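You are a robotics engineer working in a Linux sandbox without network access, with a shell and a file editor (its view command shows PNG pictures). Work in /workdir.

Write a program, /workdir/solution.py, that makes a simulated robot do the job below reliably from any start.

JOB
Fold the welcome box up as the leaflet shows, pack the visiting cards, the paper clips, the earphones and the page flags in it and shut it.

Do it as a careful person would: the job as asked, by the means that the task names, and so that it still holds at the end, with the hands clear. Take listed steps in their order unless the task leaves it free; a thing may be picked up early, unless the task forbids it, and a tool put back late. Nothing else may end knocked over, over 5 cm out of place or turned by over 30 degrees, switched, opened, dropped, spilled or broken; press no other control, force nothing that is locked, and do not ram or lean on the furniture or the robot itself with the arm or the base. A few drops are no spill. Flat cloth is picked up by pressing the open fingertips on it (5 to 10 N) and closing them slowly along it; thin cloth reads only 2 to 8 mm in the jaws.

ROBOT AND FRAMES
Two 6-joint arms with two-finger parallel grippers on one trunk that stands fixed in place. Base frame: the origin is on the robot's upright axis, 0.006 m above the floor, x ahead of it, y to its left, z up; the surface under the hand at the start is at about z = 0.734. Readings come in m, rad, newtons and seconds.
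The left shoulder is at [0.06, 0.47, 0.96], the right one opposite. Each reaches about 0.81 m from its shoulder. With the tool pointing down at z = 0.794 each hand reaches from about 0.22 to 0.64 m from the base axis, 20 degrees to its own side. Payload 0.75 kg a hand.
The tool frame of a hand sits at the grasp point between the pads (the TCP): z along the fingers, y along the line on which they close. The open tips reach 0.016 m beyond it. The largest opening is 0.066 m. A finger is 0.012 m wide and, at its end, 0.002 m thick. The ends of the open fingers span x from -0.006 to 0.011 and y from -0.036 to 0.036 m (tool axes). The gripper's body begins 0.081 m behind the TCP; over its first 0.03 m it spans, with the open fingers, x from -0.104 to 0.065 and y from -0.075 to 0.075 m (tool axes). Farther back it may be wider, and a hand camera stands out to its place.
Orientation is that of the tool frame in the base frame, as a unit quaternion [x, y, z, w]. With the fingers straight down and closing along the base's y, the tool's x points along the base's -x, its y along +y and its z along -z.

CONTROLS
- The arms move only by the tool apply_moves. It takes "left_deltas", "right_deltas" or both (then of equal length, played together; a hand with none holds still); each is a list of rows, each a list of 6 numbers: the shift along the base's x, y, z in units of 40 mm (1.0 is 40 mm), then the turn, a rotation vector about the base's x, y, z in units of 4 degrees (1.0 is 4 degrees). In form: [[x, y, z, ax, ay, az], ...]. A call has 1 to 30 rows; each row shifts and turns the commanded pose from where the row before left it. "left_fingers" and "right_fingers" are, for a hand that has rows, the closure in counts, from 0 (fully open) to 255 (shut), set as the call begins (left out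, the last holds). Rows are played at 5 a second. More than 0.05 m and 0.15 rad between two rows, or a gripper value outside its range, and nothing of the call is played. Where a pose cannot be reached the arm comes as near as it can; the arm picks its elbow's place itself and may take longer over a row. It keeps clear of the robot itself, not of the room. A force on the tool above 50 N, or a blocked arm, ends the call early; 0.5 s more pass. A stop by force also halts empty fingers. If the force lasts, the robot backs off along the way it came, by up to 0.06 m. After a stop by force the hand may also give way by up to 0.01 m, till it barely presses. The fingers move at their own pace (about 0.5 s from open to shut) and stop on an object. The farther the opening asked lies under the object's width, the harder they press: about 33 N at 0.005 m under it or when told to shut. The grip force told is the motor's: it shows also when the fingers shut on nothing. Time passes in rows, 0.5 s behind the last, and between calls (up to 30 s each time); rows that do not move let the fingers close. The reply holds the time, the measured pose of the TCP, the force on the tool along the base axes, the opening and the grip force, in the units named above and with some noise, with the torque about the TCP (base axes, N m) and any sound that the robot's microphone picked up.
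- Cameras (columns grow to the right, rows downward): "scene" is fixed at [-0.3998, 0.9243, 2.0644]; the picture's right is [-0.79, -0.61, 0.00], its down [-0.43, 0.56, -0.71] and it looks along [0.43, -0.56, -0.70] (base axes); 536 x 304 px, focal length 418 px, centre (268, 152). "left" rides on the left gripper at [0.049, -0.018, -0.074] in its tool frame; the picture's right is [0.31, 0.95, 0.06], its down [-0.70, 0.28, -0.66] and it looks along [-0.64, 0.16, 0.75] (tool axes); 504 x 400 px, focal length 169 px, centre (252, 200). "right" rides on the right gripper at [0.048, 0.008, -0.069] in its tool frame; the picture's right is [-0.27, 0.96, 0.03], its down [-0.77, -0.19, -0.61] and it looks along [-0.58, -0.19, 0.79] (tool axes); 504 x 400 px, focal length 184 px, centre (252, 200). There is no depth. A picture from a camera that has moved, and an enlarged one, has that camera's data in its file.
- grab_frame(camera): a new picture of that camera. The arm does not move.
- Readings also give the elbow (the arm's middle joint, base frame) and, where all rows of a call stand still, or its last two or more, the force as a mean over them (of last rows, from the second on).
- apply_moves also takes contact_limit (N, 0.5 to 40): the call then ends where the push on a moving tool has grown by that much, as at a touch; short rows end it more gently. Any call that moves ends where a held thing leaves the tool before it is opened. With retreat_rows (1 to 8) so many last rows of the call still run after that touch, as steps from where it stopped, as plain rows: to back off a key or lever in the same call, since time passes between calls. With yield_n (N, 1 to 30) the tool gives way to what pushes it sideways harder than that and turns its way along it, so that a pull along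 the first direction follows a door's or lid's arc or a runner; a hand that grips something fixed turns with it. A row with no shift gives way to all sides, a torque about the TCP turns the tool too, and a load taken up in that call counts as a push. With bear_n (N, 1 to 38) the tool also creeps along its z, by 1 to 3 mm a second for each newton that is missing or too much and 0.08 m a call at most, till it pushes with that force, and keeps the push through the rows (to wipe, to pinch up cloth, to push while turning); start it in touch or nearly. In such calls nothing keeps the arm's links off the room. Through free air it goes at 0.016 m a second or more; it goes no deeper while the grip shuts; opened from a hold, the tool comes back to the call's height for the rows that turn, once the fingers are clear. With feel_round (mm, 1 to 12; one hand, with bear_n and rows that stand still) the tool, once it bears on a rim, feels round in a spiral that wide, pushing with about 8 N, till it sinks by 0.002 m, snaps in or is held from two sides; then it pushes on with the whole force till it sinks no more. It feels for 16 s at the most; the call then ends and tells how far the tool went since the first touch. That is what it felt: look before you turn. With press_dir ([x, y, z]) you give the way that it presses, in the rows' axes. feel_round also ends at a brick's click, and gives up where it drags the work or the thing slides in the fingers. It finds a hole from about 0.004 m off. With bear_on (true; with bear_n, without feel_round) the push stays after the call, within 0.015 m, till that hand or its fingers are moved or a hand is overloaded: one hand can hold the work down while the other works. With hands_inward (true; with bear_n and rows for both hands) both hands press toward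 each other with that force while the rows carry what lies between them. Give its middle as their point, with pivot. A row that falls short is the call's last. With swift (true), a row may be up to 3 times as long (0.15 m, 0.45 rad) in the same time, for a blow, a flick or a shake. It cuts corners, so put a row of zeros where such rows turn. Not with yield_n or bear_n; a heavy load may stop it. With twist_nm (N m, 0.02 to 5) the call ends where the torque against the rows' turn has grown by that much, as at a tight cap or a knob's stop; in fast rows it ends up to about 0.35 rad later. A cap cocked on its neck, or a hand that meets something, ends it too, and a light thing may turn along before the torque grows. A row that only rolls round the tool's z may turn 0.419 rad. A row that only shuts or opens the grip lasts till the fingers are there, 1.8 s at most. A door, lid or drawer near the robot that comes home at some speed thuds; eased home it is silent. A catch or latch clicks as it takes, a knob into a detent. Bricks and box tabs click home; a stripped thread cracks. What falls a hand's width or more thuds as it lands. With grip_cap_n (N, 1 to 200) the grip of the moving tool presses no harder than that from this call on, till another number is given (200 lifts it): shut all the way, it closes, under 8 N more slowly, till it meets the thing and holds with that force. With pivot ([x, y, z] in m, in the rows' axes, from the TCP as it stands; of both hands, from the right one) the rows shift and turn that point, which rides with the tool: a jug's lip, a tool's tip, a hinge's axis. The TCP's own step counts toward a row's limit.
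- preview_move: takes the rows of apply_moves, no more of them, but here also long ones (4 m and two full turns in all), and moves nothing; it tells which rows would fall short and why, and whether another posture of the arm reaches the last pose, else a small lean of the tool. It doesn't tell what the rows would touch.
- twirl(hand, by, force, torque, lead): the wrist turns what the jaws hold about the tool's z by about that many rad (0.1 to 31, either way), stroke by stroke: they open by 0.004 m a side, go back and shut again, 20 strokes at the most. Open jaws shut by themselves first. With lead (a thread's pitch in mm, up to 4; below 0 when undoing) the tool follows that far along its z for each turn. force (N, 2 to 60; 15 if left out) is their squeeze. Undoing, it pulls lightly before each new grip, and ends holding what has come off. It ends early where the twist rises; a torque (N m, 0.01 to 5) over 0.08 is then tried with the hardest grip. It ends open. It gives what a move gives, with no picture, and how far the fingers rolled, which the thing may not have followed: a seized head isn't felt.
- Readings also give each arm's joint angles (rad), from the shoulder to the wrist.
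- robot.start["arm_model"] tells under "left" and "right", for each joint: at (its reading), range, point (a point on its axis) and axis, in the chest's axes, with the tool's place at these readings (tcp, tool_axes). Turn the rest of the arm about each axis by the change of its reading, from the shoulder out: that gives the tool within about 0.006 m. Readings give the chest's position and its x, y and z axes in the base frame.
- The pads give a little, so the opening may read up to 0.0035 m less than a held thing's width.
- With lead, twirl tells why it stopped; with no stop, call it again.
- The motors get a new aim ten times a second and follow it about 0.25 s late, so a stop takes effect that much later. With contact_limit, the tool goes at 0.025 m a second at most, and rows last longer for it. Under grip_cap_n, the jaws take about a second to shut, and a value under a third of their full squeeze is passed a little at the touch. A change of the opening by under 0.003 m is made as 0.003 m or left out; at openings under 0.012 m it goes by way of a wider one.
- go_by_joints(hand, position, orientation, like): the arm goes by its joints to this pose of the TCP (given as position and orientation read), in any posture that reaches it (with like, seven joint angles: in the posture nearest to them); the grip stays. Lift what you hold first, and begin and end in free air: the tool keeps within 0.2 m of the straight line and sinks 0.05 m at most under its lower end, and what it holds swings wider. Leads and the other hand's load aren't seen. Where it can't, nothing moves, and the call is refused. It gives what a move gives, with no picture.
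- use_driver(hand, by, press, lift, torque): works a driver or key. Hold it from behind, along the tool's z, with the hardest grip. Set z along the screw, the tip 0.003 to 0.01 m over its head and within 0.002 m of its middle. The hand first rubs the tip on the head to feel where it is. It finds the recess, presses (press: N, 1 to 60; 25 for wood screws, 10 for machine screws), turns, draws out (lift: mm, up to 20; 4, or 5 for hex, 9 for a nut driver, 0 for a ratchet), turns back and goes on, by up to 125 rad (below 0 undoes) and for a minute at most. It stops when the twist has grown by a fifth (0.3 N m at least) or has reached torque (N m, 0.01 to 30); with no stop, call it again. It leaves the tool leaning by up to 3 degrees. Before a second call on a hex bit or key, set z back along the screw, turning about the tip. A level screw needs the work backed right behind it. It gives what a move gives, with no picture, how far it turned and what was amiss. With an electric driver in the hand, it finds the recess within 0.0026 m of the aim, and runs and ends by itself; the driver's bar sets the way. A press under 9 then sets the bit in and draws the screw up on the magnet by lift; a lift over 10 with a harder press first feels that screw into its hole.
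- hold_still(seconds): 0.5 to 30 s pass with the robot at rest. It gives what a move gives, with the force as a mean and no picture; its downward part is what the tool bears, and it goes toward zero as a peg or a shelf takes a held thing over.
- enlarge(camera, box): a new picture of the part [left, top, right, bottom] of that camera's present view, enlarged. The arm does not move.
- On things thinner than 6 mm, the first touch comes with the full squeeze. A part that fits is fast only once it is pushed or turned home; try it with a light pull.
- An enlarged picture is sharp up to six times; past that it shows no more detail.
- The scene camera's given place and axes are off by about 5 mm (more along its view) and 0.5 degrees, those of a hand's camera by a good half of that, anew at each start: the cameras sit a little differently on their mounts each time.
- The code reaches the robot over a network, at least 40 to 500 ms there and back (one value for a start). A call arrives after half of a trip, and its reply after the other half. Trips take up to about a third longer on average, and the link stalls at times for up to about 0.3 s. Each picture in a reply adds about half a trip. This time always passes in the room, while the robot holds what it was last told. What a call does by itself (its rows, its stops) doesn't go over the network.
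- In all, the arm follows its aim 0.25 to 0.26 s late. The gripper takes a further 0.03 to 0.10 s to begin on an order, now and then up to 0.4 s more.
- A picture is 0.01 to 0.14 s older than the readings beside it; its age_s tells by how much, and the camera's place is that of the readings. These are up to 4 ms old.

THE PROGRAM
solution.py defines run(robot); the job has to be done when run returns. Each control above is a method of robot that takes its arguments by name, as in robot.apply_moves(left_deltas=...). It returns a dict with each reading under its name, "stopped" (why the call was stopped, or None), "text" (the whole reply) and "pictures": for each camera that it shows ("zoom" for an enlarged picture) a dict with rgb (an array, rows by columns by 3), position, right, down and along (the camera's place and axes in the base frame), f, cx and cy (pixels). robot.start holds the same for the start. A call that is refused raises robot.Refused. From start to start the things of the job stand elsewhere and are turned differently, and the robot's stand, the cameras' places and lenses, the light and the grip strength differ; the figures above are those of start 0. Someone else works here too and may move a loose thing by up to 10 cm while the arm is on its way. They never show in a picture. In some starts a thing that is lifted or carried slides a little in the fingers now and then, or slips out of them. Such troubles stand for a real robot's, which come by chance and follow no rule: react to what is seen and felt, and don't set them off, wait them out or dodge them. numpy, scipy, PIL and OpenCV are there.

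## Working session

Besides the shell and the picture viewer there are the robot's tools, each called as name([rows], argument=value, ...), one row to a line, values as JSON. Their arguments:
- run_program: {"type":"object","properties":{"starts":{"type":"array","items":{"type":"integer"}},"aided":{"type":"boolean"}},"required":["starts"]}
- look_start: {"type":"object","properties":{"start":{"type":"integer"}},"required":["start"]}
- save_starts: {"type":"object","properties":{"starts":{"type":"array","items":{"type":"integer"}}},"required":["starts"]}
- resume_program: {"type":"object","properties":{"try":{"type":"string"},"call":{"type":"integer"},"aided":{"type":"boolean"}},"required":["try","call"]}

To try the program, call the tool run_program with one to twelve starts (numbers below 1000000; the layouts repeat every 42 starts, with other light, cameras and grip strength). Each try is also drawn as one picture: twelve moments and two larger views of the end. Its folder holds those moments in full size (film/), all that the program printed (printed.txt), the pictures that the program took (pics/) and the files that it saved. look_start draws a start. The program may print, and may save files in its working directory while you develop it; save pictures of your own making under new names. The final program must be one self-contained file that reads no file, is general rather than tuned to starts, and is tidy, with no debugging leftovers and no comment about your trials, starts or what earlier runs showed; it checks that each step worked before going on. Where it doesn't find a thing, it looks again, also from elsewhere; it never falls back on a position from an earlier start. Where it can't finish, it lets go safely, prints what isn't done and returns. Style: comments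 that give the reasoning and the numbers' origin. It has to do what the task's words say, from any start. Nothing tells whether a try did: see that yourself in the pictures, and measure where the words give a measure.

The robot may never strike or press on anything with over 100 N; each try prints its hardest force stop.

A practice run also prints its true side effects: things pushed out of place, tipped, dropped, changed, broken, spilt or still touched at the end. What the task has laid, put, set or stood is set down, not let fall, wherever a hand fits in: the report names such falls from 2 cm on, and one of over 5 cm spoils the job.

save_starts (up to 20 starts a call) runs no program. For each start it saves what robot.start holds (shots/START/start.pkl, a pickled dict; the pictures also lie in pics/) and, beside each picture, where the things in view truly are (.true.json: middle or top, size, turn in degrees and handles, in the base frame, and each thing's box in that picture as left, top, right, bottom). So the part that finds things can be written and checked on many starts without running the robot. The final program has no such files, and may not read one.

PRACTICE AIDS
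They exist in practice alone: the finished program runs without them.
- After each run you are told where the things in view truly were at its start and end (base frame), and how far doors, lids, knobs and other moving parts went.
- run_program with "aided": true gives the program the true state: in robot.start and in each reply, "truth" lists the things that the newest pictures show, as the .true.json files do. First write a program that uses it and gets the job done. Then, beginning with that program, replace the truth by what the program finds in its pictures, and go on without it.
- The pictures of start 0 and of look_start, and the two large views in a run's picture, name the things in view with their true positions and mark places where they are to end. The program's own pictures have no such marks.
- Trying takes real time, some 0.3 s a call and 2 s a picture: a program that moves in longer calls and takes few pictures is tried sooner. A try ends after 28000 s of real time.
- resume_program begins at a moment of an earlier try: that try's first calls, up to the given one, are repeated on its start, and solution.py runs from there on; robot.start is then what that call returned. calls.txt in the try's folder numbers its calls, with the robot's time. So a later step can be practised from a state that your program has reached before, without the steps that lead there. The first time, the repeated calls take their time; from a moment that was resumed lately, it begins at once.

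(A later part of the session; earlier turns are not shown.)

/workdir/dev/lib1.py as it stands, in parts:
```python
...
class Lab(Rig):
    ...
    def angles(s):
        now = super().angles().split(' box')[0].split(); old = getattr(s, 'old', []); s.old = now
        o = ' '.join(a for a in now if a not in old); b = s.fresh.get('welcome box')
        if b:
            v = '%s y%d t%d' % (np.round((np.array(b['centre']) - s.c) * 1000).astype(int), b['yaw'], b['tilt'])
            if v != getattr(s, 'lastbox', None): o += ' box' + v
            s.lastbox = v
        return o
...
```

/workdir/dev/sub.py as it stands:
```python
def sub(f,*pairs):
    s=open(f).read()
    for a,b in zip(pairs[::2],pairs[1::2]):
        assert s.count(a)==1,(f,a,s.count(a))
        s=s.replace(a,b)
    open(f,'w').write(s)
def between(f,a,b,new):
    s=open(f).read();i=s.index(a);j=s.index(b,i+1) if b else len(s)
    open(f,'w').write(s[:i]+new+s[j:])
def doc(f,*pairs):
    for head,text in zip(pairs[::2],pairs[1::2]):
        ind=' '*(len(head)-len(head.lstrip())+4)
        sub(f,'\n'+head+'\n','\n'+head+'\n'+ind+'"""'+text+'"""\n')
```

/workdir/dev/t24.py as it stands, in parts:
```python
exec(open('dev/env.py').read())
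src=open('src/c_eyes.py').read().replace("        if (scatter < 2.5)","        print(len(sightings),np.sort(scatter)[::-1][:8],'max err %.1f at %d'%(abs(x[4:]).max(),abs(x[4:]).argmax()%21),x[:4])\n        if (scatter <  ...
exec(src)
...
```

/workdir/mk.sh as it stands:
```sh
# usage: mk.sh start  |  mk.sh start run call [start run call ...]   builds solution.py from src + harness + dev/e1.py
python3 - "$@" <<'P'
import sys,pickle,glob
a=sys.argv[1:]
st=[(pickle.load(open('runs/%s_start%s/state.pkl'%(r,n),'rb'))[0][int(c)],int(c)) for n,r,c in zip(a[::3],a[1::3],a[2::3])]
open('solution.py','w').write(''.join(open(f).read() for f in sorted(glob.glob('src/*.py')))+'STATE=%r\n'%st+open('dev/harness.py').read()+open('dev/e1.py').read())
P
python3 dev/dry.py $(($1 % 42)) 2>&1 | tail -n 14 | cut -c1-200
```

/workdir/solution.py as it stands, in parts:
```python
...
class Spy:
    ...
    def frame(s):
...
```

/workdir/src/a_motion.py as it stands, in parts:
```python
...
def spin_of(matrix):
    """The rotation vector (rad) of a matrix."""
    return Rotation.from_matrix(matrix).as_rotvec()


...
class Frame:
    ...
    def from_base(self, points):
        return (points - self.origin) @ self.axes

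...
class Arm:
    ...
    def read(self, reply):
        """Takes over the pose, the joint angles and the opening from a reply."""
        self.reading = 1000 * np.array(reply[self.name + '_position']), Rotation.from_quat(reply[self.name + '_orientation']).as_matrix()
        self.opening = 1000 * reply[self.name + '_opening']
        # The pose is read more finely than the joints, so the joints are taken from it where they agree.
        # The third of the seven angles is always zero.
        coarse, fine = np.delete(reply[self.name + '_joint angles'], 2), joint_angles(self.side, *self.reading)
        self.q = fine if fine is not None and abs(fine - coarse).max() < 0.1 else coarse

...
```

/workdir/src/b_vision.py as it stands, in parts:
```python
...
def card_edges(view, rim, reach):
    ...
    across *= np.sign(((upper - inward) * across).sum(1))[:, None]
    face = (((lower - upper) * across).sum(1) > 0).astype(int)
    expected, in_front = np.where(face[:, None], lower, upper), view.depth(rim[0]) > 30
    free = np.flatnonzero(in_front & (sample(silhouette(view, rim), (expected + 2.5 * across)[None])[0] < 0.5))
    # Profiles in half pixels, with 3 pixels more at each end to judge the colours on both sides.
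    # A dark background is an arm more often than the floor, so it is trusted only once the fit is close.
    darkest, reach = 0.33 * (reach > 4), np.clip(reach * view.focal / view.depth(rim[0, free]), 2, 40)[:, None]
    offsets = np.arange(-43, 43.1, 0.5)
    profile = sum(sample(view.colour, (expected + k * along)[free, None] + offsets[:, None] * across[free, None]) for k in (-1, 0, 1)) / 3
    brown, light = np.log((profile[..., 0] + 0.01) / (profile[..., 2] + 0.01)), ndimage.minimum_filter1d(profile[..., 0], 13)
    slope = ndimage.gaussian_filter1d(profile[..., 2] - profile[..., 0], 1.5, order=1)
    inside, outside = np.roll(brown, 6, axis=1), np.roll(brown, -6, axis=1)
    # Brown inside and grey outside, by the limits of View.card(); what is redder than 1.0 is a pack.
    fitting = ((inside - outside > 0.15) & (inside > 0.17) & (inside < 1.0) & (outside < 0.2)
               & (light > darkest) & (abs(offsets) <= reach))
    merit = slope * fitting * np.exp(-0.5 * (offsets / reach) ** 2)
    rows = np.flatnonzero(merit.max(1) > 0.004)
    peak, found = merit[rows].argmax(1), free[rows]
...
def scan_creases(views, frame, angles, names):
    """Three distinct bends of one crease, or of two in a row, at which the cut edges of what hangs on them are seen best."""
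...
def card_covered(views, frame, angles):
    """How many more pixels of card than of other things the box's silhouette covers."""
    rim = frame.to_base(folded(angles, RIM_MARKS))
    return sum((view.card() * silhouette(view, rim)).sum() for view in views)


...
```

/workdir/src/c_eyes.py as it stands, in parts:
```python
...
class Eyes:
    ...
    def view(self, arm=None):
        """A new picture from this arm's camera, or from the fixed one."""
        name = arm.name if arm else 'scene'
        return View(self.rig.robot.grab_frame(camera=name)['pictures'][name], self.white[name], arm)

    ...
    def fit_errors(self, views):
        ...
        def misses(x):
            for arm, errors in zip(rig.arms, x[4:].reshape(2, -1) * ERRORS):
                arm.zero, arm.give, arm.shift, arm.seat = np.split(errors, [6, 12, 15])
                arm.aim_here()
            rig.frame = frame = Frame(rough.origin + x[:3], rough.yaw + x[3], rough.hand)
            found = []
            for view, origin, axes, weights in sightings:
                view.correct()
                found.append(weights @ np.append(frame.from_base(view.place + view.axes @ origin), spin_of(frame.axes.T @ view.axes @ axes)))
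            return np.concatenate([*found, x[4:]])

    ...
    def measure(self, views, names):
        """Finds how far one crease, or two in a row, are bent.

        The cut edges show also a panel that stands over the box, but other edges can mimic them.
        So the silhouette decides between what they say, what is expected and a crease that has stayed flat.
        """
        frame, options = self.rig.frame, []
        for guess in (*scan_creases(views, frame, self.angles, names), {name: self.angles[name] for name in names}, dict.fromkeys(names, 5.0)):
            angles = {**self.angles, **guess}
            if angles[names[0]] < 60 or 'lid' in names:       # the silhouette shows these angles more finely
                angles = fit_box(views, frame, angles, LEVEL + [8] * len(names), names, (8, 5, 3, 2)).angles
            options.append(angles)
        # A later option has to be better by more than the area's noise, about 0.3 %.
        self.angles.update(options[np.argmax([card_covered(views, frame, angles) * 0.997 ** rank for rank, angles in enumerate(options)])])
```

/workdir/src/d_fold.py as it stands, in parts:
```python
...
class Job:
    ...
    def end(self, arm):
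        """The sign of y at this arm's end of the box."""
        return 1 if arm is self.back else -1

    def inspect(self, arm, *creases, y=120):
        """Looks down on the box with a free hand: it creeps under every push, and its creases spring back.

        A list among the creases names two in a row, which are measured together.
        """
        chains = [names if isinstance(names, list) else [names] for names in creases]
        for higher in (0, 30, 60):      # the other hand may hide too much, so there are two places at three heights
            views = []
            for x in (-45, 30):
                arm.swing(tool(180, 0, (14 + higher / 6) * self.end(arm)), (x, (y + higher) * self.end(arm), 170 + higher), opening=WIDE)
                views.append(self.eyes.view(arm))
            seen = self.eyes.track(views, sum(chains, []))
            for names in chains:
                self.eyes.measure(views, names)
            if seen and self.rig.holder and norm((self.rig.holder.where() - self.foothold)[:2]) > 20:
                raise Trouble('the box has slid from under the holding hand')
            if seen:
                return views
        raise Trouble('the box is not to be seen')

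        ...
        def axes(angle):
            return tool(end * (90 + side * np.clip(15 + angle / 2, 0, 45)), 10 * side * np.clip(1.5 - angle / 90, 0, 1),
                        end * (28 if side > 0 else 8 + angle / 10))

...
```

```bash
cd /workdir && cat > /tmp/ed.py <<'EOF'
exec(open('dev/sub.py').read())
sub('src/a_motion.py','''        self.reading = 1000 * np.array(reply[self.name + '_position']), Rotation.from_quat(reply[self.name + '_orientation']).as_matrix()
''','''        self.reading = (1000 * np.array(reply[self.name + '_position']),
                        Rotation.from_quat(reply[self.name + '_orientation']).as_matrix())
''')
sub('src/b_vision.py','''across[free, None]) for k in (-1, 0, 1)) / 3''','''across[free, None])
                  for k in (-1, 0, 1)) / 3''')
sub('src/c_eyes.py','''                found.append(weights @ np.append(frame.from_base(view.place + view.axes @ origin), spin_of(frame.axes.T @ view.axes @ axes)))
''','''                shift, swing = frame.from_base(view.place + view.axes @ origin), spin_of(frame.axes.T @ view.axes @ axes)
                found.append(weights @ np.append(shift, swing))
''','''        frame, options = self.rig.frame, []
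        for guess in (*scan_creases(views, frame, self.angles, names), {name: self.angles[name] for name in names}, dict.fromkeys(names, 5.0)):
''','''        frame, expected, options = self.rig.frame, {name: self.angles[name] for name in names}, []
        for guess in (*scan_creases(views, frame, self.angles, names), expected, dict.fromkeys(names, 5.0)):
''','''        self.angles.update(options[np.argmax([card_covered(views, frame, angles) * 0.997 ** rank for rank, angles in enumerate(options)])])
''','''        areas = [card_covered(views, frame, angles) * 0.997 ** rank for rank, angles in enumerate(options)]
        self.angles.update(options[np.argmax(areas)])
''')
sub('src/d_fold.py','''        chains = [names if isinstance(names, list) else [names] for names in creases]
''','''        chains, end = [names if isinstance(names, list) else [names] for names in creases], self.end(arm)
''','''(14 + higher / 6) * self.end(arm)), (x, (y + higher) * self.end(arm), 170''','''(14 + higher / 6) * end), (x, (y + higher) * end, 170''')
EOF
python3 /tmp/ed.py && sh mk.sh 2 && tail -3 solution.py
```

```text
WARN 106 fold_sides.fold hands 8 table 15 platform 95 [0, -52, 3] [-64, 55, 32]
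def experiment(job):
    if job.home: Job.look = Job.make_room = lambda self: 0
    job.do()
```

run_program(starts=[42,44,48,51,52,54,55,57,59,60,61,89], aided=true)

```text
start 42: the program ran to its end; ended at 2071 s after 975 calls; force stops 0; side effects: none; picture: runs/083_start42/film.png
truly, at the start (base frame, m): welcome box middle [0.337, -0.112, 0.735], turned -9.0 degrees; visiting cards middle [0.523, 0.282, 0.744], turned 97.0 degrees; welcome box inside top [0.337, -0.11, 0.736], turned -9.0 degrees; paper clips middle [0.379, 0.316, 0.743], turned -16.0 degrees; earphones middle [0.541, -0.362, 0.744], turned 134.0 degrees; page flags middle [0.365, -0.359, 0.743], turned -128.0 degrees; welcome box lid middle [0.371, 0.093, 0.735], turned to 0.0 degrees (shut 90.0, open 0.0); welcome box left lid wing middle [0.272, 0.113, 0.735], turned to 0.0 degrees (shut 90.0, open 0.0); welcome box back wall middle [0.354, -0.007, 0.735], turned to -0.0 degrees (shut 90.0, open 0.0); welcome box front wall middle [0.319, -0.216, 0.735], turned to -0.0 degrees (shut 90.0, open 0.0); welcome box lid flap middle [0.387, 0.188, 0.735], turned to 0.0 degrees (shut 90.0, open 0.0); welcome box right front ear middle [0.429, -0.236, 0.735], turned to -0.0 degrees (shut 90.0, open 0.0); welcome box wall top middle [0.315, -0.244, 0.735], turned to -0.0 degrees (shut 90.0, open 0.0); welcome box left back ear middle [0.245, 0.011, 0.735], turned to 0.0 degrees (shut 90.0, open 0.0); welcome box right lid wing middle [0.471, 0.08, 0.735], turned to 0.0 degrees (shut 90.0, open 0.0); welcome box inner wall middle [0.31, -0.271, 0.735], turned to 0.0 degrees (shut 90.0, open 0.0)
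truly, at the end (base frame, m): welcome box middle [0.408, 0.006, 0.735], turned 0.0 degrees; visiting cards middle [0.432, 0.044, 0.747], turned 0.0 degrees; welcome box inside top [0.408, 0.008, 0.736], turned 0.0 degrees; paper clips middle [0.371, -0.024, 0.746], turned 180.0 degrees; earphones middle [0.44, -0.022, 0.747], turned -180.0 degrees; page flags middle [0.362, 0.047, 0.746], turned 90.0 degrees; welcome box wall top middle [0.408, -0.073, 0.784], turned to 89.2 degrees (shut 90.0, open 0.0); welcome box back wall middle [0.408, 0.087, 0.76], turned to 90.2 degrees (shut 90.0, open 0.0); welcome box front wall middle [0.408, -0.076, 0.76], turned to 89.4 degrees (shut 90.0, open 0.0); welcome box left back ear middle [0.348, 0.084, 0.76], turned to 89.7 degrees (shut 90.0, open 0.0); welcome box inner wall middle [0.408, -0.069, 0.76], turned to 90.0 degrees (shut 90.0, open 0.0); mains module middle [0.627, 0.615, 0.751], turned -122.0 degrees; welcome box right back ear middle [0.467, 0.085, 0.76], turned to 89.7 degrees (shut 90.0, open 0.0); welcome box lid middle [0.408, 0.011, 0.783], turned to 90.9 degrees (shut 90.0, open 0.0)
truly, parts that move: welcome box lid turns from 90 (shut) to 0 (open) degrees: 0 at the start, -1.2 to 90.9 on the way, 90.9 at the end; welcome box left lid wing turns from 90 (shut) to 0 (open) degrees: 0 at the start, 0 to 152.9 on the way, 91.4 at the end; welcome box back wall turns from 90 (shut) to 0 (open) degrees: -0 at the start, -0.8 to 90.6 on the way, 90.2 at the end; welcome box front wall turns from 90 (shut) to 0 (open) degrees: -0 at the start, -0 to 94.4 on the way, 89.4 at the end; welcome box lid flap turns from 90 (shut) to 0 (open) degrees: 0 at the start, 0 to 122.5 on the way, 89.3 at the end; welcome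 box right front ear turns from 90 (shut) to 0 (open) degrees: -0 at the start, -25.9 to 147.3 on the way, 89.6 at the end; welcome box wall top turns from 90 (shut) to 0 (open) degrees: -0 at the start, -0 to 94.6 on the way, 89.2 at the end; welcome box left back ear turns from 90 (shut) to 0 (open) degrees: 0 at the start, 0 to 148.3 on the way, 89.7 at the end
The box is folded, packed and shut.

start 44: the program ran to its end; ended at 1998 s after 829 calls; force stops 0; side effects: none; picture: runs/083_start44/film.png
truly, at the start (base frame, m): welcome box middle [0.438, -0.068, 0.74], turned 163.0 degrees; visiting cards middle [0.3, -0.51, 0.749], turned -170.0 degrees; welcome box inside top [0.437, -0.069, 0.741], turned 163.0 degrees; paper clips middle [0.506, -0.385, 0.748], turned 129.0 degrees; earphones middle [0.575, 0.241, 0.749], turned -27.0 degrees; page flags middle [0.601, 0.379, 0.747], turned -44.0 degrees; welcome box lid middle [0.376, -0.265, 0.74], turned to 0.0 degrees (shut 90.0, open 0.0); welcome box back wall middle [0.406, -0.169, 0.74], turned to -0.0 degrees (shut 90.0, open 0.0); welcome box right front ear middle [0.364, 0.068, 0.74], turned to -0.0 degrees (shut 90.0, open 0.0); welcome box right lid wing middle [0.279, -0.238, 0.74], turned to 0.0 degrees (shut 90.0, open 0.0); welcome box right back ear middle [0.3, -0.135, 0.74], turned to 0.0 degrees (shut 90.0, open 0.0); welcome box left lid wing middle [0.471, -0.299, 0.74], turned to 0.0 degrees (shut 90.0, open 0.0); welcome box lid flap middle [0.347, -0.357, 0.74], turned to 0.0 degrees (shut 90.0, open 0.0); welcome box right side middle [0.332, -0.034, 0.74], turned to 0.0 degrees (shut 90.0, open 0.0); welcome box left back ear middle [0.512,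 -0.202, 0.74], turned to 0.0 degrees (shut 90.0, open 0.0); welcome box wall top middle [0.478, 0.06, 0.74], turned to -0.0 degrees (shut 90.0, open 0.0)
truly, at the end (base frame, m): welcome box inside top [0.406, 0.003, 0.741], turned 178.0 degrees; fuse carrier middle [0.399, 0.501, 0.759], turned -58.0 degrees; fuse block middle [0.399, 0.501, 0.748], turned -58.0 degrees; fuse module middle [0.495, 0.512, 0.756], turned -121.0 degrees; mains module middle [0.607, 0.497, 0.756], turned -74.0 degrees; end block middle [0.394, 0.645, 0.754], turned -84.0 degrees; welcome box wall top middle [0.408, 0.083, 0.789], turned to 90.1 degrees (shut 90.0, open 0.0); welcome box front wall middle [0.408, 0.086, 0.765], turned to 89.4 degrees (shut 90.0, open 0.0); welcome box inner wall middle [0.408, 0.079, 0.765], turned to 89.1 degrees (shut 90.0, open 0.0); welcome box lid flap middle [0.408, 0.075, 0.769], turned to 87.2 degrees (shut 90.0, open 0.0); welcome box back wall middle [0.403, -0.078, 0.765], turned to 87.4 degrees (shut 90.0, open 0.0); welcome box leaflet middle [0.698, -0.162, 0.871], turned -95.0 degrees; welcome box lid middle [0.405, -0.002, 0.789], turned to 92.4 degrees (shut 90.0, open 0.0)
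truly, parts that move: welcome box lid turns from 90 (shut) to 0 (open) degrees: 0 at the start, -1.2 to 92.4 on the way, 92.4 at the end; welcome box back wall turns from 90 (shut) to 0 (open) degrees: -0 at the start, -1.4 to 90.5 on the way, 87.4 at the end; welcome box right front ear turns from 90 (shut) to 0 (open) degrees: -0 at the start, -8.2 to 143.3 on the way, 89.6 at the end; welcome box right lid wing turns from 90 (shut) to 0 (open) degrees: 0 at the start, 0 to 151.3 on the way, 90.4 at the end; welcome box right back ear turns from 90 (shut) to 0 (open) degrees: 0 at the start, 0 to 148.5 on the way, 89.6 at the end; welcome box left lid wing turns from 90 (shut) to 0 (open) degrees: 0 at the start, 0 to 153.9 on the way, 92.1 at the end; welcome box lid flap turns from 90 (shut) to 0 (open) degrees: 0 at the start, 0 to 121.5 on the way, 87.2 at the end; welcome box right side turns from 90 (shut) to 0 (open) degrees: 0 at the start, 0 to 129.5 on the way, 89.8 at the end
The box is folded, packed and shut.

start 48: the program ran to its end; ended at 1899 s after 880 calls; force stops 0; side effects: none; picture: runs/083_start48/film.png
truly, at the start (base frame, m): welcome box middle [0.393, -0.099, 0.743], turned -5.0 degrees; visiting cards middle [0.325, 0.301, 0.752], turned -170.0 degrees; welcome box inside top [0.393, -0.098, 0.745], turned -5.0 degrees; paper clips middle [0.669, -0.398, 0.752], turned -170.0 degrees; earphones middle [0.429, -0.395, 0.752], turned 99.0 degrees; page flags middle [0.604, 0.328, 0.751], turned 63.0 degrees; welcome box inner wall middle [0.378, -0.26, 0.743], turned to 0.0 degrees (shut 90.0, open 0.0); welcome box wall top middle [0.381, -0.233, 0.743], turned to -0.0 degrees (shut 90.0, open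 0.0); welcome box front wall middle [0.384, -0.205, 0.743], turned to -0.0 degrees (shut 90.0, open 0.0); welcome box right front ear middle [0.494, -0.216, 0.743], turned to -0.0 degrees (shut 90.0, open 0.0); welcome box left lid wing middle [0.312, 0.119, 0.743], turned to 0.0 degrees (shut 90.0, open 0.0); welcome box left front ear middle [0.273, -0.196, 0.743], turned to -0.0 degrees (shut 90.0, open 0.0); welcome box lid middle [0.412, 0.107, 0.743], turned to 0.0 degrees (shut 90.0, open 0.0); welcome box left back ear middle [0.292, 0.016, 0.743], turned to 0.0 degrees (shut 90.0, open 0.0); welcome box lid flap middle [0.421, 0.203, 0.743], turned to 0.0 degrees (shut 90.0, open 0.0); welcome box right side middle [0.504, -0.109, 0.743], turned to 0.0 degrees (shut 90.0, open 0.0)
truly, at the end (base frame, m): welcome box middle [0.405, -0.008, 0.743], turned 1.0 degrees; visiting cards middle [0.382, 0.03, 0.755], turned -177.0 degrees; welcome box inside top [0.405, -0.006, 0.745], turned 1.0 degrees; paper clips middle [0.435, -0.033, 0.755], turned -178.0 degrees; page flags middle [0.456, 0.034, 0.754], turned 91.0 degrees; fuse module middle [0.414, 0.488, 0.76], turned -106.0 degrees; fuse block middle [0.331, 0.468, 0.752], turned -57.0 degrees; end block middle [0.304, 0.564, 0.757], turned -124.0 degrees; mains module middle [0.602, 0.557, 0.76], turned -118.0 degrees; welcome box wall top middle [0.406, -0.087, 0.793], turned to 88.8 degrees (shut 90.0, open 0.0); welcome box front wall middle [0.406, -0.09, 0.768], turned to 89.4 degrees (shut 90.0, open 0.0); welcome box inner wall middle [0.406, -0.083, 0.769], turned to 90.3 degrees (shut 90.0, open 0.0); mains module middle [0.537, 0.672, 0.76], turned -54.0 degrees; welcome box back wall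 middle [0.403, 0.075, 0.768], turned to 87.4 degrees (shut 90.0, open 0.0); welcome box left back ear middle [0.344, 0.069, 0.768], turned to 89.4 degrees (shut 90.0, open 0.0); welcome box right back ear middle [0.462, 0.071, 0.768], turned to 89.4 degrees (shut 90.0, open 0.0)
truly, parts that move: welcome box inner wall turns from 90 (shut) to 0 (open) degrees: 0 at the start, 0 to 114.1 on the way, 90.3 at the end; welcome box wall top turns from 90 (shut) to 0 (open) degrees: -0 at the start, -0 to 97.7 on the way, 88.8 at the end; welcome box front wall turns from 90 (shut) to 0 (open) degrees: -0 at the start, -0 to 94.1 on the way, 89.4 at the end; welcome box right front ear turns from 90 (shut) to 0 (open) degrees: -0 at the start, -13.2 to 145.8 on the way, 89.6 at the end; welcome box left lid wing turns from 90 (shut) to 0 (open) degrees: 0 at the start, 0 to 151.4 on the way, 90.5 at the end; welcome box left front ear turns from 90 (shut) to 0 (open) degrees: -0 at the start, -14.4 to 142.9 on the way, 89.6 at the end; welcome box lid turns from 90 (shut) to 0 (open) degrees: 0 at the start, -1.1 to 92.3 on the way, 92.3 at the end; welcome box left back ear turns from 90 (shut) to 0 (open) degrees: 0 at the start, 0 to 145.4 on the way, 89.4 at the end
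The box is folded, packed and shut.

start 51: the program ran to its end; ended at 2034 s after 904 calls; force stops 0; side effects: none; picture: runs/083_start51/film.png
truly, at the start (base frame, m): welcome box middle [0.395, -0.166, 0.749], turned 6.0 degrees; visiting cards middle [0.421, -0.461, 0.758], turned -68.0 degrees; welcome box inside top [0.394, -0.164, 0.751], turned 6.0 degrees; paper clips middle [0.576, 0.308, 0.758], turned -98.0 degrees; earphones middle [0.499, -0.384, 0.759], turned -160.0 degrees; page flags middle [0.289, 0.272, 0.757], turned 147.0 degrees; welcome box wall top middle [0.408, -0.299, 0.749], turned to -0.0 degrees (shut 90.0, open 0.0); welcome box left front ear middle [0.295, -0.284, 0.749], turned to -0.0 degrees (shut 90.0, open 0.0); welcome box front wall middle [0.405, -0.271, 0.749], turned to -0.0 degrees (shut 90.0, open 0.0); welcome box inner wall middle [0.411, -0.326, 0.749], turned to 0.0 degrees (shut 90.0, open 0.0); welcome box left side middle [0.284, -0.177, 0.749], turned to 0.0 degrees (shut 90.0, open 0.0); welcome box right front ear middle [0.516, -0.261, 0.749], turned to -0.0 degrees (shut 90.0, open 0.0); welcome box right side middle [0.505, -0.154, 0.749], turned to 0.0 degrees (shut 90.0, open 0.0); welcome box left lid wing middle [0.273, 0.033, 0.749], turned to 0.0 degrees (shut 90.0, open 0.0); welcome box lid middle [0.374, 0.041, 0.749], turned to 0.0 degrees (shut 90.0, open 0.0); welcome box left back ear middle [0.274, -0.072, 0.749], turned to 0.0 degrees (shut 90.0, open 0.0)
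truly, at the end (base frame, m): welcome box middle [0.407, -0.008, 0.749], turned 0.0 degrees; visiting cards middle [0.431, -0.032, 0.761], turned 0.0 degrees; welcome box inside top [0.407, -0.006, 0.751], turned 0.0 degrees; paper clips middle [0.441, 0.04, 0.761], turned -180.0 degrees; earphones middle [0.375, 0.037, 0.762], turned 0.0 degrees; page flags middle [0.365, -0.032, 0.76], turned 90.0 degrees; mains module middle [0.556, 0.482, 0.766], turned -125.0 degrees; welcome box wall top middle [0.408, -0.087, 0.798], turned to 89.5 degrees (shut 90.0, open 0.0); welcome box front wall middle [0.408, -0.09, 0.774], turned to 89.4 degrees (shut 90.0, open 0.0); welcome box inner wall middle [0.408, -0.083, 0.774], turned to 89.7 degrees (shut 90.0, open 0.0); welcome box lid flap middle [0.408, -0.078, 0.778], turned to 87.0 degrees (shut 90.0, open 0.0); welcome box back wall middle [0.407, 0.075, 0.774], turned to 87.4 degrees (shut 90.0, open 0.0); welcome box left back ear middle [0.348, 0.07, 0.774], turned to 89.4 degrees (shut 90.0, open 0.0); welcome box lid middle [0.407, -0.001, 0.798], turned to 92.6 degrees (shut 90.0, open 0.0)
truly, parts that move: welcome box wall top turns from 90 (shut) to 0 (open) degrees: -0 at the start, -0 to 98.9 on the way, 89.5 at the end; welcome box left front ear turns from 90 (shut) to 0 (open) degrees: -0 at the start, -13.7 to 142.8 on the way, 89.6 at the end; welcome box front wall turns from 90 (shut) to 0 (open) degrees: -0 at the start, -0.1 to 94.3 on the way, 89.4 at the end; welcome box inner wall turns from 90 (shut) to 0 (open) degrees: 0 at the start, -0.3 to 116 on the way, 89.7 at the end; welcome box left side turns from 90 (shut) to 0 (open) degrees: 0 at the start, 0 to 130.5 on the way, 89.4 at the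 end; welcome box right front ear turns from 90 (shut) to 0 (open) degrees: -0 at the start, -1.4 to 144.2 on the way, 89.6 at the end; welcome box right side turns from 90 (shut) to 0 (open) degrees: 0 at the start, 0 to 129.4 on the way, 89.4 at the end; welcome box left lid wing turns from 90 (shut) to 0 (open) degrees: 0 at the start, 0 to 151.5 on the way, 90.5 at the end
The box is folded, packed and shut.

start 52: the program ran to its end; ended at 2298 s after 885 calls; force stops 0; side effects: none; picture: runs/083_start52/film.png
truly, at the start (base frame, m): welcome box middle [0.447, -0.081, 0.745], turned 37.0 degrees; visiting cards middle [0.458, 0.356, 0.753], turned 111.0 degrees; welcome box inside top [0.446, -0.079, 0.746], turned 37.0 degrees; paper clips middle [0.653, -0.375, 0.753], turned -37.0 degrees; earphones middle [0.607, 0.329, 0.754], turned 79.0 degrees; page flags middle [0.602, -0.258, 0.752], turned -120.0 degrees; welcome box right lid wing middle [0.401, 0.148, 0.745], turned to 0.0 degrees (shut 90.0, open 0.0); welcome box left side middle [0.358, -0.148, 0.745], turned to 0.0 degrees (shut 90.0, open 0.0); welcome box left back ear middle [0.295, -0.063, 0.745], turned to 0.0 degrees (shut 90.0, open 0.0); welcome box lid flap middle [0.265, 0.162, 0.745], turned to 0.0 degrees (shut 90.0, open 0.0); welcome box lid middle [0.323, 0.085, 0.745], turned to -0.0 degrees (shut 90.0, open 0.0); welcome box left front ear middle [0.423, -0.233, 0.745], turned to -0.0 degrees (shut 90.0, open 0.0); welcome box right back ear middle [0.472, 0.07, 0.745], turned to 0.0 degrees (shut 90.0, open 0.0); welcome box back wall middle [0.383, 0.004, 0.745], turned to -0.0 degrees (shut 90.0, open 0.0); welcome box front wall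 middle [0.511, -0.166, 0.745], turned to -0.0 degrees (shut 90.0, open 0.0); welcome box left lid wing middle [0.24, 0.027, 0.745], turned to 0.0 degrees (shut 90.0, open 0.0)
truly, at the end (base frame, m): welcome box middle [0.414, -0.007, 0.745], turned 1.0 degrees; visiting cards middle [0.437, 0.029, 0.756], turned 180.0 degrees; welcome box inside top [0.414, -0.005, 0.746], turned 1.0 degrees; earphones middle [0.381, -0.033, 0.757], turned -179.0 degrees; page flags middle [0.363, 0.03, 0.755], turned -89.0 degrees; welcome box wall top middle [0.415, -0.085, 0.794], turned to 89.1 degrees (shut 90.0, open 0.0); mains module middle [0.626, 0.581, 0.761], turned -144.0 degrees; welcome box front wall middle [0.415, -0.089, 0.77], turned to 89.4 degrees (shut 90.0, open 0.0); welcome box inner wall middle [0.415, -0.082, 0.77], turned to 90.0 degrees (shut 90.0, open 0.0); welcome box back wall middle [0.412, 0.075, 0.77], turned to 90.1 degrees (shut 90.0, open 0.0); welcome box left back ear middle [0.353, 0.07, 0.77], turned to 89.7 degrees (shut 90.0, open 0.0); welcome box lid middle [0.413, -0.002, 0.791], turned to 92.2 degrees (shut 90.0, open 0.0)
truly, parts that move: welcome box right lid wing turns from 90 (shut) to 0 (open) degrees: 0 at the start, 0 to 156 on the way, 93.3 at the end; welcome box left side turns from 90 (shut) to 0 (open) degrees: 0 at the start, 0 to 132.9 on the way, 89.4 at the end; welcome box left back ear turns from 90 (shut) to 0 (open) degrees: 0 at the start, 0 to 146.4 on the way, 89.7 at the end; welcome box lid flap turns from 90 (shut) to 0 (open) degrees: 0 at the start, 0 to 119 on the way, 88 at the end; welcome box lid turns from 90 (shut) to 0 (open) degrees: -0 at the start, -1.2 to 92.2 on the way, 92.2 at the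 end; welcome box left front ear turns from 90 (shut) to 0 (open) degrees: -0 at the start, -17.3 to 143.2 on the way, 89.6 at the end; welcome box right back ear turns from 90 (shut) to 0 (open) degrees: 0 at the start, 0 to 151.5 on the way, 89.7 at the end; welcome box back wall turns from 90 (shut) to 0 (open) degrees: -0 at the start, -1.2 to 90.6 on the way, 90.1 at the end
The box is folded, packed and shut.

start 54: the program ran to its end; ended at 2089 s after 908 calls; force stops 0; side effects: none; picture: runs/083_start54/film.png
truly, at the start (base frame, m): welcome box middle [0.403, -0.011, 0.743], turned -13.0 degrees; visiting cards middle [0.351, 0.337, 0.752], turned -179.0 degrees; welcome box inside top [0.404, -0.01, 0.745], turned -13.0 degrees; paper clips middle [0.49, -0.396, 0.751], turned -78.0 degrees; earphones middle [0.589, 0.261, 0.753], turned -56.0 degrees; page flags middle [0.369, -0.316, 0.751], turned -76.0 degrees; welcome box inner wall middle [0.366, -0.169, 0.743], turned to 0.0 degrees (shut 90.0, open 0.0); welcome box wall top middle [0.373, -0.142, 0.743], turned to -0.0 degrees (shut 90.0, open 0.0); welcome box front wall middle [0.379, -0.115, 0.743], turned to -0.0 degrees (shut 90.0, open 0.0); welcome box right front ear middle [0.487, -0.141, 0.743], turned to -0.0 degrees (shut 90.0, open 0.0); welcome box left back ear middle [0.319, 0.117, 0.743], turned to 0.0 degrees (shut 90.0, open 0.0); welcome box left lid wing middle [0.353, 0.216, 0.743], turned to 0.0 degrees (shut 90.0, open 0.0); welcome box left front ear middle [0.271, -0.091, 0.743], turned to -0.0 degrees (shut 90.0, open 0.0); welcome box back wall middle [0.428, 0.092, 0.743], turned to -0.0 degrees (shut 90.0, open 0.0); welcome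 box lid middle [0.451, 0.19, 0.743], turned to 0.0 degrees (shut 90.0, open 0.0); welcome box left side middle [0.295, 0.014, 0.743], turned to 0.0 degrees (shut 90.0, open 0.0)
truly, at the end (base frame, m): welcome box middle [0.408, -0.003, 0.743], turned 0.0 degrees; visiting cards middle [0.431, 0.033, 0.755], turned -1.0 degrees; paper clips middle [0.443, -0.035, 0.754], turned 0.0 degrees; earphones middle [0.378, -0.03, 0.756], turned 0.0 degrees; page flags middle [0.353, 0.037, 0.754], turned 89.0 degrees; mains module middle [0.466, 0.527, 0.76], turned -109.0 degrees; welcome box lid flap middle [0.408, -0.073, 0.812], turned to 92.9 degrees (shut 90.0, open 0.0); welcome box wall top middle [0.408, -0.081, 0.792], turned to 94.9 degrees (shut 90.0, open 0.0); welcome box front wall middle [0.408, -0.085, 0.768], turned to 89.4 degrees (shut 90.0, open 0.0); welcome box back wall middle [0.408, 0.079, 0.768], turned to 89.1 degrees (shut 90.0, open 0.0); welcome box inner wall middle [0.408, -0.078, 0.767], turned to 84.3 degrees (shut 90.0, open 0.0); welcome box left back ear middle [0.349, 0.076, 0.768], turned to 89.5 degrees (shut 90.0, open 0.0); welcome box right back ear middle [0.467, 0.075, 0.768], turned to 90.3 degrees (shut 90.0, open 0.0); welcome box lid middle [0.408, 0.005, 0.812], turned to 76.1 degrees (shut 90.0, open 0.0); welcome box left lid wing middle [0.326, -0.002, 0.794], turned to 90.5 degrees (shut 90.0, open 0.0)
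truly, parts that move: welcome box inner wall turns from 90 (shut) to 0 (open) degrees: 0 at the start, -1.1 to 111.1 on the way, 84.3 at the end; welcome box wall top turns from 90 (shut) to 0 (open) degrees: -0 at the start, -0 to 94.9 on the way, 94.9 at the end; welcome box front wall turns from 90 (shut) to 0 (open) degrees: -0 at the start, -0 to 94.2 on the way, 89.4 at the end; welcome box right front ear turns from 90 (shut) to 0 (open) degrees: -0 at the start, -17.8 to 145.4 on the way, 89.6 at the end; welcome box left back ear turns from 90 (shut) to 0 (open) degrees: 0 at the start, 0 to 146.3 on the way, 89.5 at the end; welcome box left lid wing turns from 90 (shut) to 0 (open) degrees: 0 at the start, 0 to 151.4 on the way, 90.5 at the end; welcome box left front ear turns from 90 (shut) to 0 (open) degrees: -0 at the start, -13.7 to 143.6 on the way, 89.6 at the end; welcome box back wall turns from 90 (shut) to 0 (open) degrees: -0 at the start, -0.3 to 90.7 on the way, 89.1 at the end
The box is folded, packed and shut.

start 55: the program ran to its end; ended at 2026 s after 823 calls; force stops 0; side effects: none; picture: runs/083_start55/film.png
truly, at the start (base frame, m): welcome box middle [0.464, -0.021, 0.738], turned -1.0 degrees; visiting cards middle [0.431, -0.408, 0.746], turned -162.0 degrees; welcome box inside top [0.464, -0.019, 0.739], turned -1.0 degrees; paper clips middle [0.444, -0.29, 0.746], turned -134.0 degrees; earphones middle [0.39, 0.41, 0.747], turned -17.0 degrees; page flags middle [0.681, 0.374, 0.746], turned 103.0 degrees; welcome box left lid wing middle [0.368, 0.192, 0.738], turned to 0.0 degrees (shut 90.0, open 0.0); welcome box left back ear middle [0.355, 0.087, 0.738], turned to 0.0 degrees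 (shut 90.0, open 0.0); welcome box lid middle [0.468, 0.186, 0.738], turned to 0.0 degrees (shut 90.0, open 0.0); welcome box back wall middle [0.466, 0.085, 0.738], turned to -0.0 degrees (shut 90.0, open 0.0); welcome box lid flap middle [0.47, 0.283, 0.738], turned to 0.0 degrees (shut 90.0, open 0.0); welcome box left side middle [0.353, -0.019, 0.738], turned to 0.0 degrees (shut 90.0, open 0.0); welcome box right lid wing middle [0.569, 0.187, 0.738], turned to 0.0 degrees (shut 90.0, open 0.0); welcome box right back ear middle [0.577, 0.083, 0.738], turned to 0.0 degrees (shut 90.0, open 0.0); welcome box left front ear middle [0.351, -0.126, 0.738], turned to -0.0 degrees (shut 90.0, open 0.0); welcome box right side middle [0.575, -0.023, 0.738], turned to 0.0 degrees (shut 90.0, open 0.0)
truly, at the end (base frame, m): welcome box middle [0.404, -0.013, 0.738], turned 0.0 degrees; visiting cards middle [0.381, 0.027, 0.749], turned -1.0 degrees; welcome box inside top [0.404, -0.011, 0.739], turned 0.0 degrees; paper clips middle [0.439, -0.043, 0.749], turned 0.0 degrees; earphones middle [0.373, -0.038, 0.75], turned 180.0 degrees; page flags middle [0.454, 0.029, 0.749], turned 90.0 degrees; fuse carrier middle [0.313, 0.471, 0.757], turned -69.0 degrees; fuse block middle [0.313, 0.471, 0.746], turned -69.0 degrees; mains module middle [0.561, 0.546, 0.754], turned -120.0 degrees; end block middle [0.39, 0.625, 0.751], turned -78.0 degrees; mains module middle [0.473, 0.637, 0.754], turned -128.0 degrees; welcome box wall top middle [0.404, -0.091, 0.787], turned to 88.8 degrees (shut 90.0, open 0.0); welcome box front wall middle [0.404, -0.095, 0.762], turned to 89.4 degrees (shut 90.0, open 0.0); welcome box inner wall middle [0.404, -0.087, 0.763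], turned to 90.3 degrees (shut 90.0, open 0.0); welcome box back wall middle [0.404, 0.07, 0.762], turned to 87.3 degrees (shut 90.0, open 0.0); welcome box left back ear middle [0.345, 0.066, 0.763], turned to 89.4 degrees (shut 90.0, open 0.0)
truly, parts that move: welcome box left lid wing turns from 90 (shut) to 0 (open) degrees: 0 at the start, 0 to 154.4 on the way, 92.4 at the end; welcome box left back ear turns from 90 (shut) to 0 (open) degrees: 0 at the start, 0 to 147.8 on the way, 89.4 at the end; welcome box lid turns from 90 (shut) to 0 (open) degrees: 0 at the start, -1.1 to 91.8 on the way, 91.5 at the end; welcome box back wall turns from 90 (shut) to 0 (open) degrees: -0 at the start, -1.2 to 90.5 on the way, 87.3 at the end; welcome box lid flap turns from 90 (shut) to 0 (open) degrees: 0 at the start, 0 to 120.2 on the way, 88 at the end; welcome box left side turns from 90 (shut) to 0 (open) degrees: 0 at the start, 0 to 127.4 on the way, 89.4 at the end; welcome box right lid wing turns from 90 (shut) to 0 (open) degrees: 0 at the start, 0 to 152.1 on the way, 90.9 at the end; welcome box right back ear turns from 90 (shut) to 0 (open) degrees: 0 at the start, 0 to 148.9 on the way, 89.6 at the end
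The box is folded, packed and shut.

start 57: the program ran to its end; ended at 2171 s after 914 calls; force stops 0; side effects: none; picture: runs/083_start57/film.png
truly, at the start (base frame, m): welcome box middle [0.346, -0.058, 0.735], turned 31.0 degrees; visiting cards middle [0.613, 0.375, 0.744], turned 28.0 degrees; welcome box inside top [0.345, -0.057, 0.736], turned 31.0 degrees; paper clips middle [0.389, -0.35, 0.743], turned 6.0 degrees; earphones middle [0.463, 0.251, 0.744], turned 163.0 degrees; page flags middle [0.525, -0.511, 0.742], turned 63.0 degrees; welcome box inner wall middle [0.429, -0.197, 0.735], turned to -0.0 degrees (shut 90.0, open 0.0); welcome box wall top middle [0.415, -0.174, 0.735], turned to -0.0 degrees (shut 90.0, open 0.0); welcome box right lid wing middle [0.325, 0.174, 0.735], turned to 0.0 degrees (shut 90.0, open 0.0); welcome box right back ear middle [0.387, 0.089, 0.735], turned to 0.0 degrees (shut 90.0, open 0.0); welcome box front wall middle [0.401, -0.15, 0.735], turned to -0.0 degrees (shut 90.0, open 0.0); welcome box left front ear middle [0.306, -0.207, 0.735], turned to -0.0 degrees (shut 90.0, open 0.0); welcome box back wall middle [0.292, 0.033, 0.735], turned to -0.0 degrees (shut 90.0, open 0.0); welcome box lid middle [0.24, 0.12, 0.735], turned to 0.0 degrees (shut 90.0, open 0.0); welcome box right side middle [0.442, -0.002, 0.735], turned to -0.0 degrees (shut 90.0, open 0.0); welcome box lid flap middle [0.191, 0.203, 0.735], turned to 0.0 degrees (shut 90.0, open 0.0)
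truly, at the end (base frame, m): welcome box middle [0.408, -0.011, 0.735], turned 2.0 degrees; visiting cards middle [0.435, -0.031, 0.747], turned 2.0 degrees; paper clips middle [0.37, 0.035, 0.746], turned -178.0 degrees; earphones middle [0.442, 0.032, 0.747], turned 1.0 degrees; fuse carrier middle [0.351, 0.488, 0.754], turned -124.0 degrees; fuse block middle [0.351, 0.488, 0.743], turned -124.0 degrees; fuse module middle [0.446, 0.583, 0.751], turned -46.0 degrees; end block middle [0.319, 0.581, 0.747], turned -106.0 degrees; mains module middle [0.614, 0.53, 0.751], turned -62.0 degrees; welcome box wall top middle [0.411, -0.089, 0.784], turned to 89.2 degrees (shut 90.0, open 0.0); welcome box front wall middle [0.411, -0.093, 0.759], turned to 89.4 degrees (shut 90.0, open 0.0); welcome box lid flap middle [0.41, -0.081, 0.769], turned to 88.6 degrees (shut 90.0, open 0.0); welcome box inner wall middle [0.41, -0.086, 0.76], turned to 90.0 degrees (shut 90.0, open 0.0); welcome box back wall middle [0.406, 0.072, 0.759], turned to 87.3 degrees (shut 90.0, open 0.0); welcome box right back ear middle [0.465, 0.069, 0.759], turned to 89.4 degrees (shut 90.0, open 0.0); welcome box leaflet middle [0.679, -0.103, 0.866], turned -90.0 degrees
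truly, parts that move: welcome box inner wall turns from 90 (shut) to 0 (open) degrees: -0 at the start, -0.2 to 115.9 on the way, 90 at the end; welcome box wall top turns from 90 (shut) to 0 (open) degrees: -0 at the start, -0 to 97.7 on the way, 89.2 at the end; welcome box right lid wing turns from 90 (shut) to 0 (open) degrees: 0 at the start, 0 to 153.3 on the way, 91.6 at the end; welcome box right back ear turns from 90 (shut) to 0 (open) degrees: 0 at the start, 0 to 145.8 on the way, 89.4 at the end; welcome box front wall turns from 90 (shut) to 0 (open) degrees: -0 at the start, -0 to 95.2 on the way, 89.4 at the end; welcome box left front ear turns from 90 (shut) to 0 (open) degrees: -0 at the start, -3.1 to 144.5 on the way, 89.6 at the end; welcome box back wall turns from 90 (shut) to 0 (open) degrees: -0 at the start, -0.6 to 90.5 on the way, 87.3 at the end; welcome box lid turns from 90 (shut) to 0 (open) degrees: 0 at the start, -1.2 to 92.4 on the way, 90.7 at the end
The box is folded, packed and shut.

start 59: the program ran to its end; ended at 2027 s after 940 calls; force stops 0; side effects: none; picture: runs/083_start59/film.png
truly, at the start (base frame, m): welcome box middle [0.405, -0.099, 0.736], turned -7.0 degrees; visiting cards middle [0.421, 0.385, 0.744], turned 160.0 degrees; welcome box inside top [0.405, -0.097, 0.737], turned -7.0 degrees; paper clips middle [0.38, -0.476, 0.744], turned 5.0 degrees; earphones middle [0.605, 0.213, 0.746], turned -177.0 degrees; page flags middle [0.648, -0.395, 0.743], turned -139.0 degrees; welcome box left lid wing middle [0.332, 0.123, 0.736], turned to 0.0 degrees (shut 90.0, open 0.0); welcome box left back ear middle [0.308, 0.02, 0.736], turned to 0.0 degrees (shut 90.0, open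 0.0); welcome box lid middle [0.431, 0.107, 0.736], turned to 0.0 degrees (shut 90.0, open 0.0); welcome box back wall middle [0.419, 0.006, 0.736], turned to -0.0 degrees (shut 90.0, open 0.0); welcome box left side middle [0.295, -0.085, 0.736], turned to 0.0 degrees (shut 90.0, open 0.0); welcome box lid flap middle [0.444, 0.202, 0.736], turned to 0.0 degrees (shut 90.0, open 0.0); welcome box wall top middle [0.388, -0.232, 0.736], turned to -0.0 degrees (shut 90.0, open 0.0); welcome box front wall middle [0.391, -0.204, 0.736], turned to -0.0 degrees (shut 90.0, open 0.0); welcome box inner wall middle [0.384, -0.259, 0.736], turned to 0.0 degrees (shut 90.0, open 0.0); welcome box left front ear middle [0.281, -0.191, 0.736], turned to -0.0 degrees (shut 90.0, open 0.0)
truly, at the end (base frame, m): welcome box middle [0.402, -0.002, 0.736], turned 0.0 degrees; visiting cards middle [0.377, -0.021, 0.747], turned 0.0 degrees; paper clips middle [0.366, 0.047, 0.747], turned -180.0 degrees; page flags middle [0.451, -0.023, 0.746], turned -90.0 degrees; fuse carrier middle [0.393, 0.477, 0.755], turned -100.0 degrees; fuse block middle [0.393, 0.477, 0.744], turned -100.0 degrees; fuse module middle [0.526, 0.447, 0.752], turned -83.0 degrees; end block middle [0.388, 0.596, 0.75], turned -85.0 degrees; mains module middle [0.627, 0.481, 0.752], turned -80.0 degrees; welcome box wall top middle [0.403, -0.08, 0.785], turned to 90.0 degrees (shut 90.0, open 0.0); welcome box front wall middle [0.403, -0.083, 0.76], turned to 89.4 degrees (shut 90.0, open 0.0); welcome box left front ear middle [0.345, -0.08, 0.76], turned to 89.6 degrees (shut 90.0, open 0.0); welcome box inner wall middle [0.403, -0.076, 0.761], turned to 89.1 degrees (shut 90.0, open 0.0);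 welcome box lid flap middle [0.403, -0.072, 0.767], turned to 87.8 degrees (shut 90.0, open 0.0); welcome box back wall middle [0.402, 0.081, 0.76], turned to 87.3 degrees (shut 90.0, open 0.0); mains module middle [0.639, 0.592, 0.752], turned -60.0 degrees
truly, parts that move: welcome box left lid wing turns from 90 (shut) to 0 (open) degrees: 0 at the start, 0 to 152.3 on the way, 91 at the end; welcome box left back ear turns from 90 (shut) to 0 (open) degrees: 0 at the start, 0 to 148 on the way, 90 at the end; welcome box lid turns from 90 (shut) to 0 (open) degrees: 0 at the start, -1.2 to 91.7 on the way, 91.7 at the end; welcome box back wall turns from 90 (shut) to 0 (open) degrees: -0 at the start, -1.3 to 90.5 on the way, 87.3 at the end; welcome box left side turns from 90 (shut) to 0 (open) degrees: 0 at the start, 0 to 132 on the way, 89.9 at the end; welcome box lid flap turns from 90 (shut) to 0 (open) degrees: 0 at the start, 0 to 122.2 on the way, 87.8 at the end; welcome box wall top turns from 90 (shut) to 0 (open) degrees: -0 at the start, -0 to 98.1 on the way, 90 at the end; welcome box front wall turns from 90 (shut) to 0 (open) degrees: -0 at the start, -0 to 95.4 on the way, 89.4 at the end
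The box is folded, packed and shut.

start 60: the program ran to its end; ended at 2037 s after 882 calls; force stops 0; side effects: none; picture: runs/083_start60/film.png
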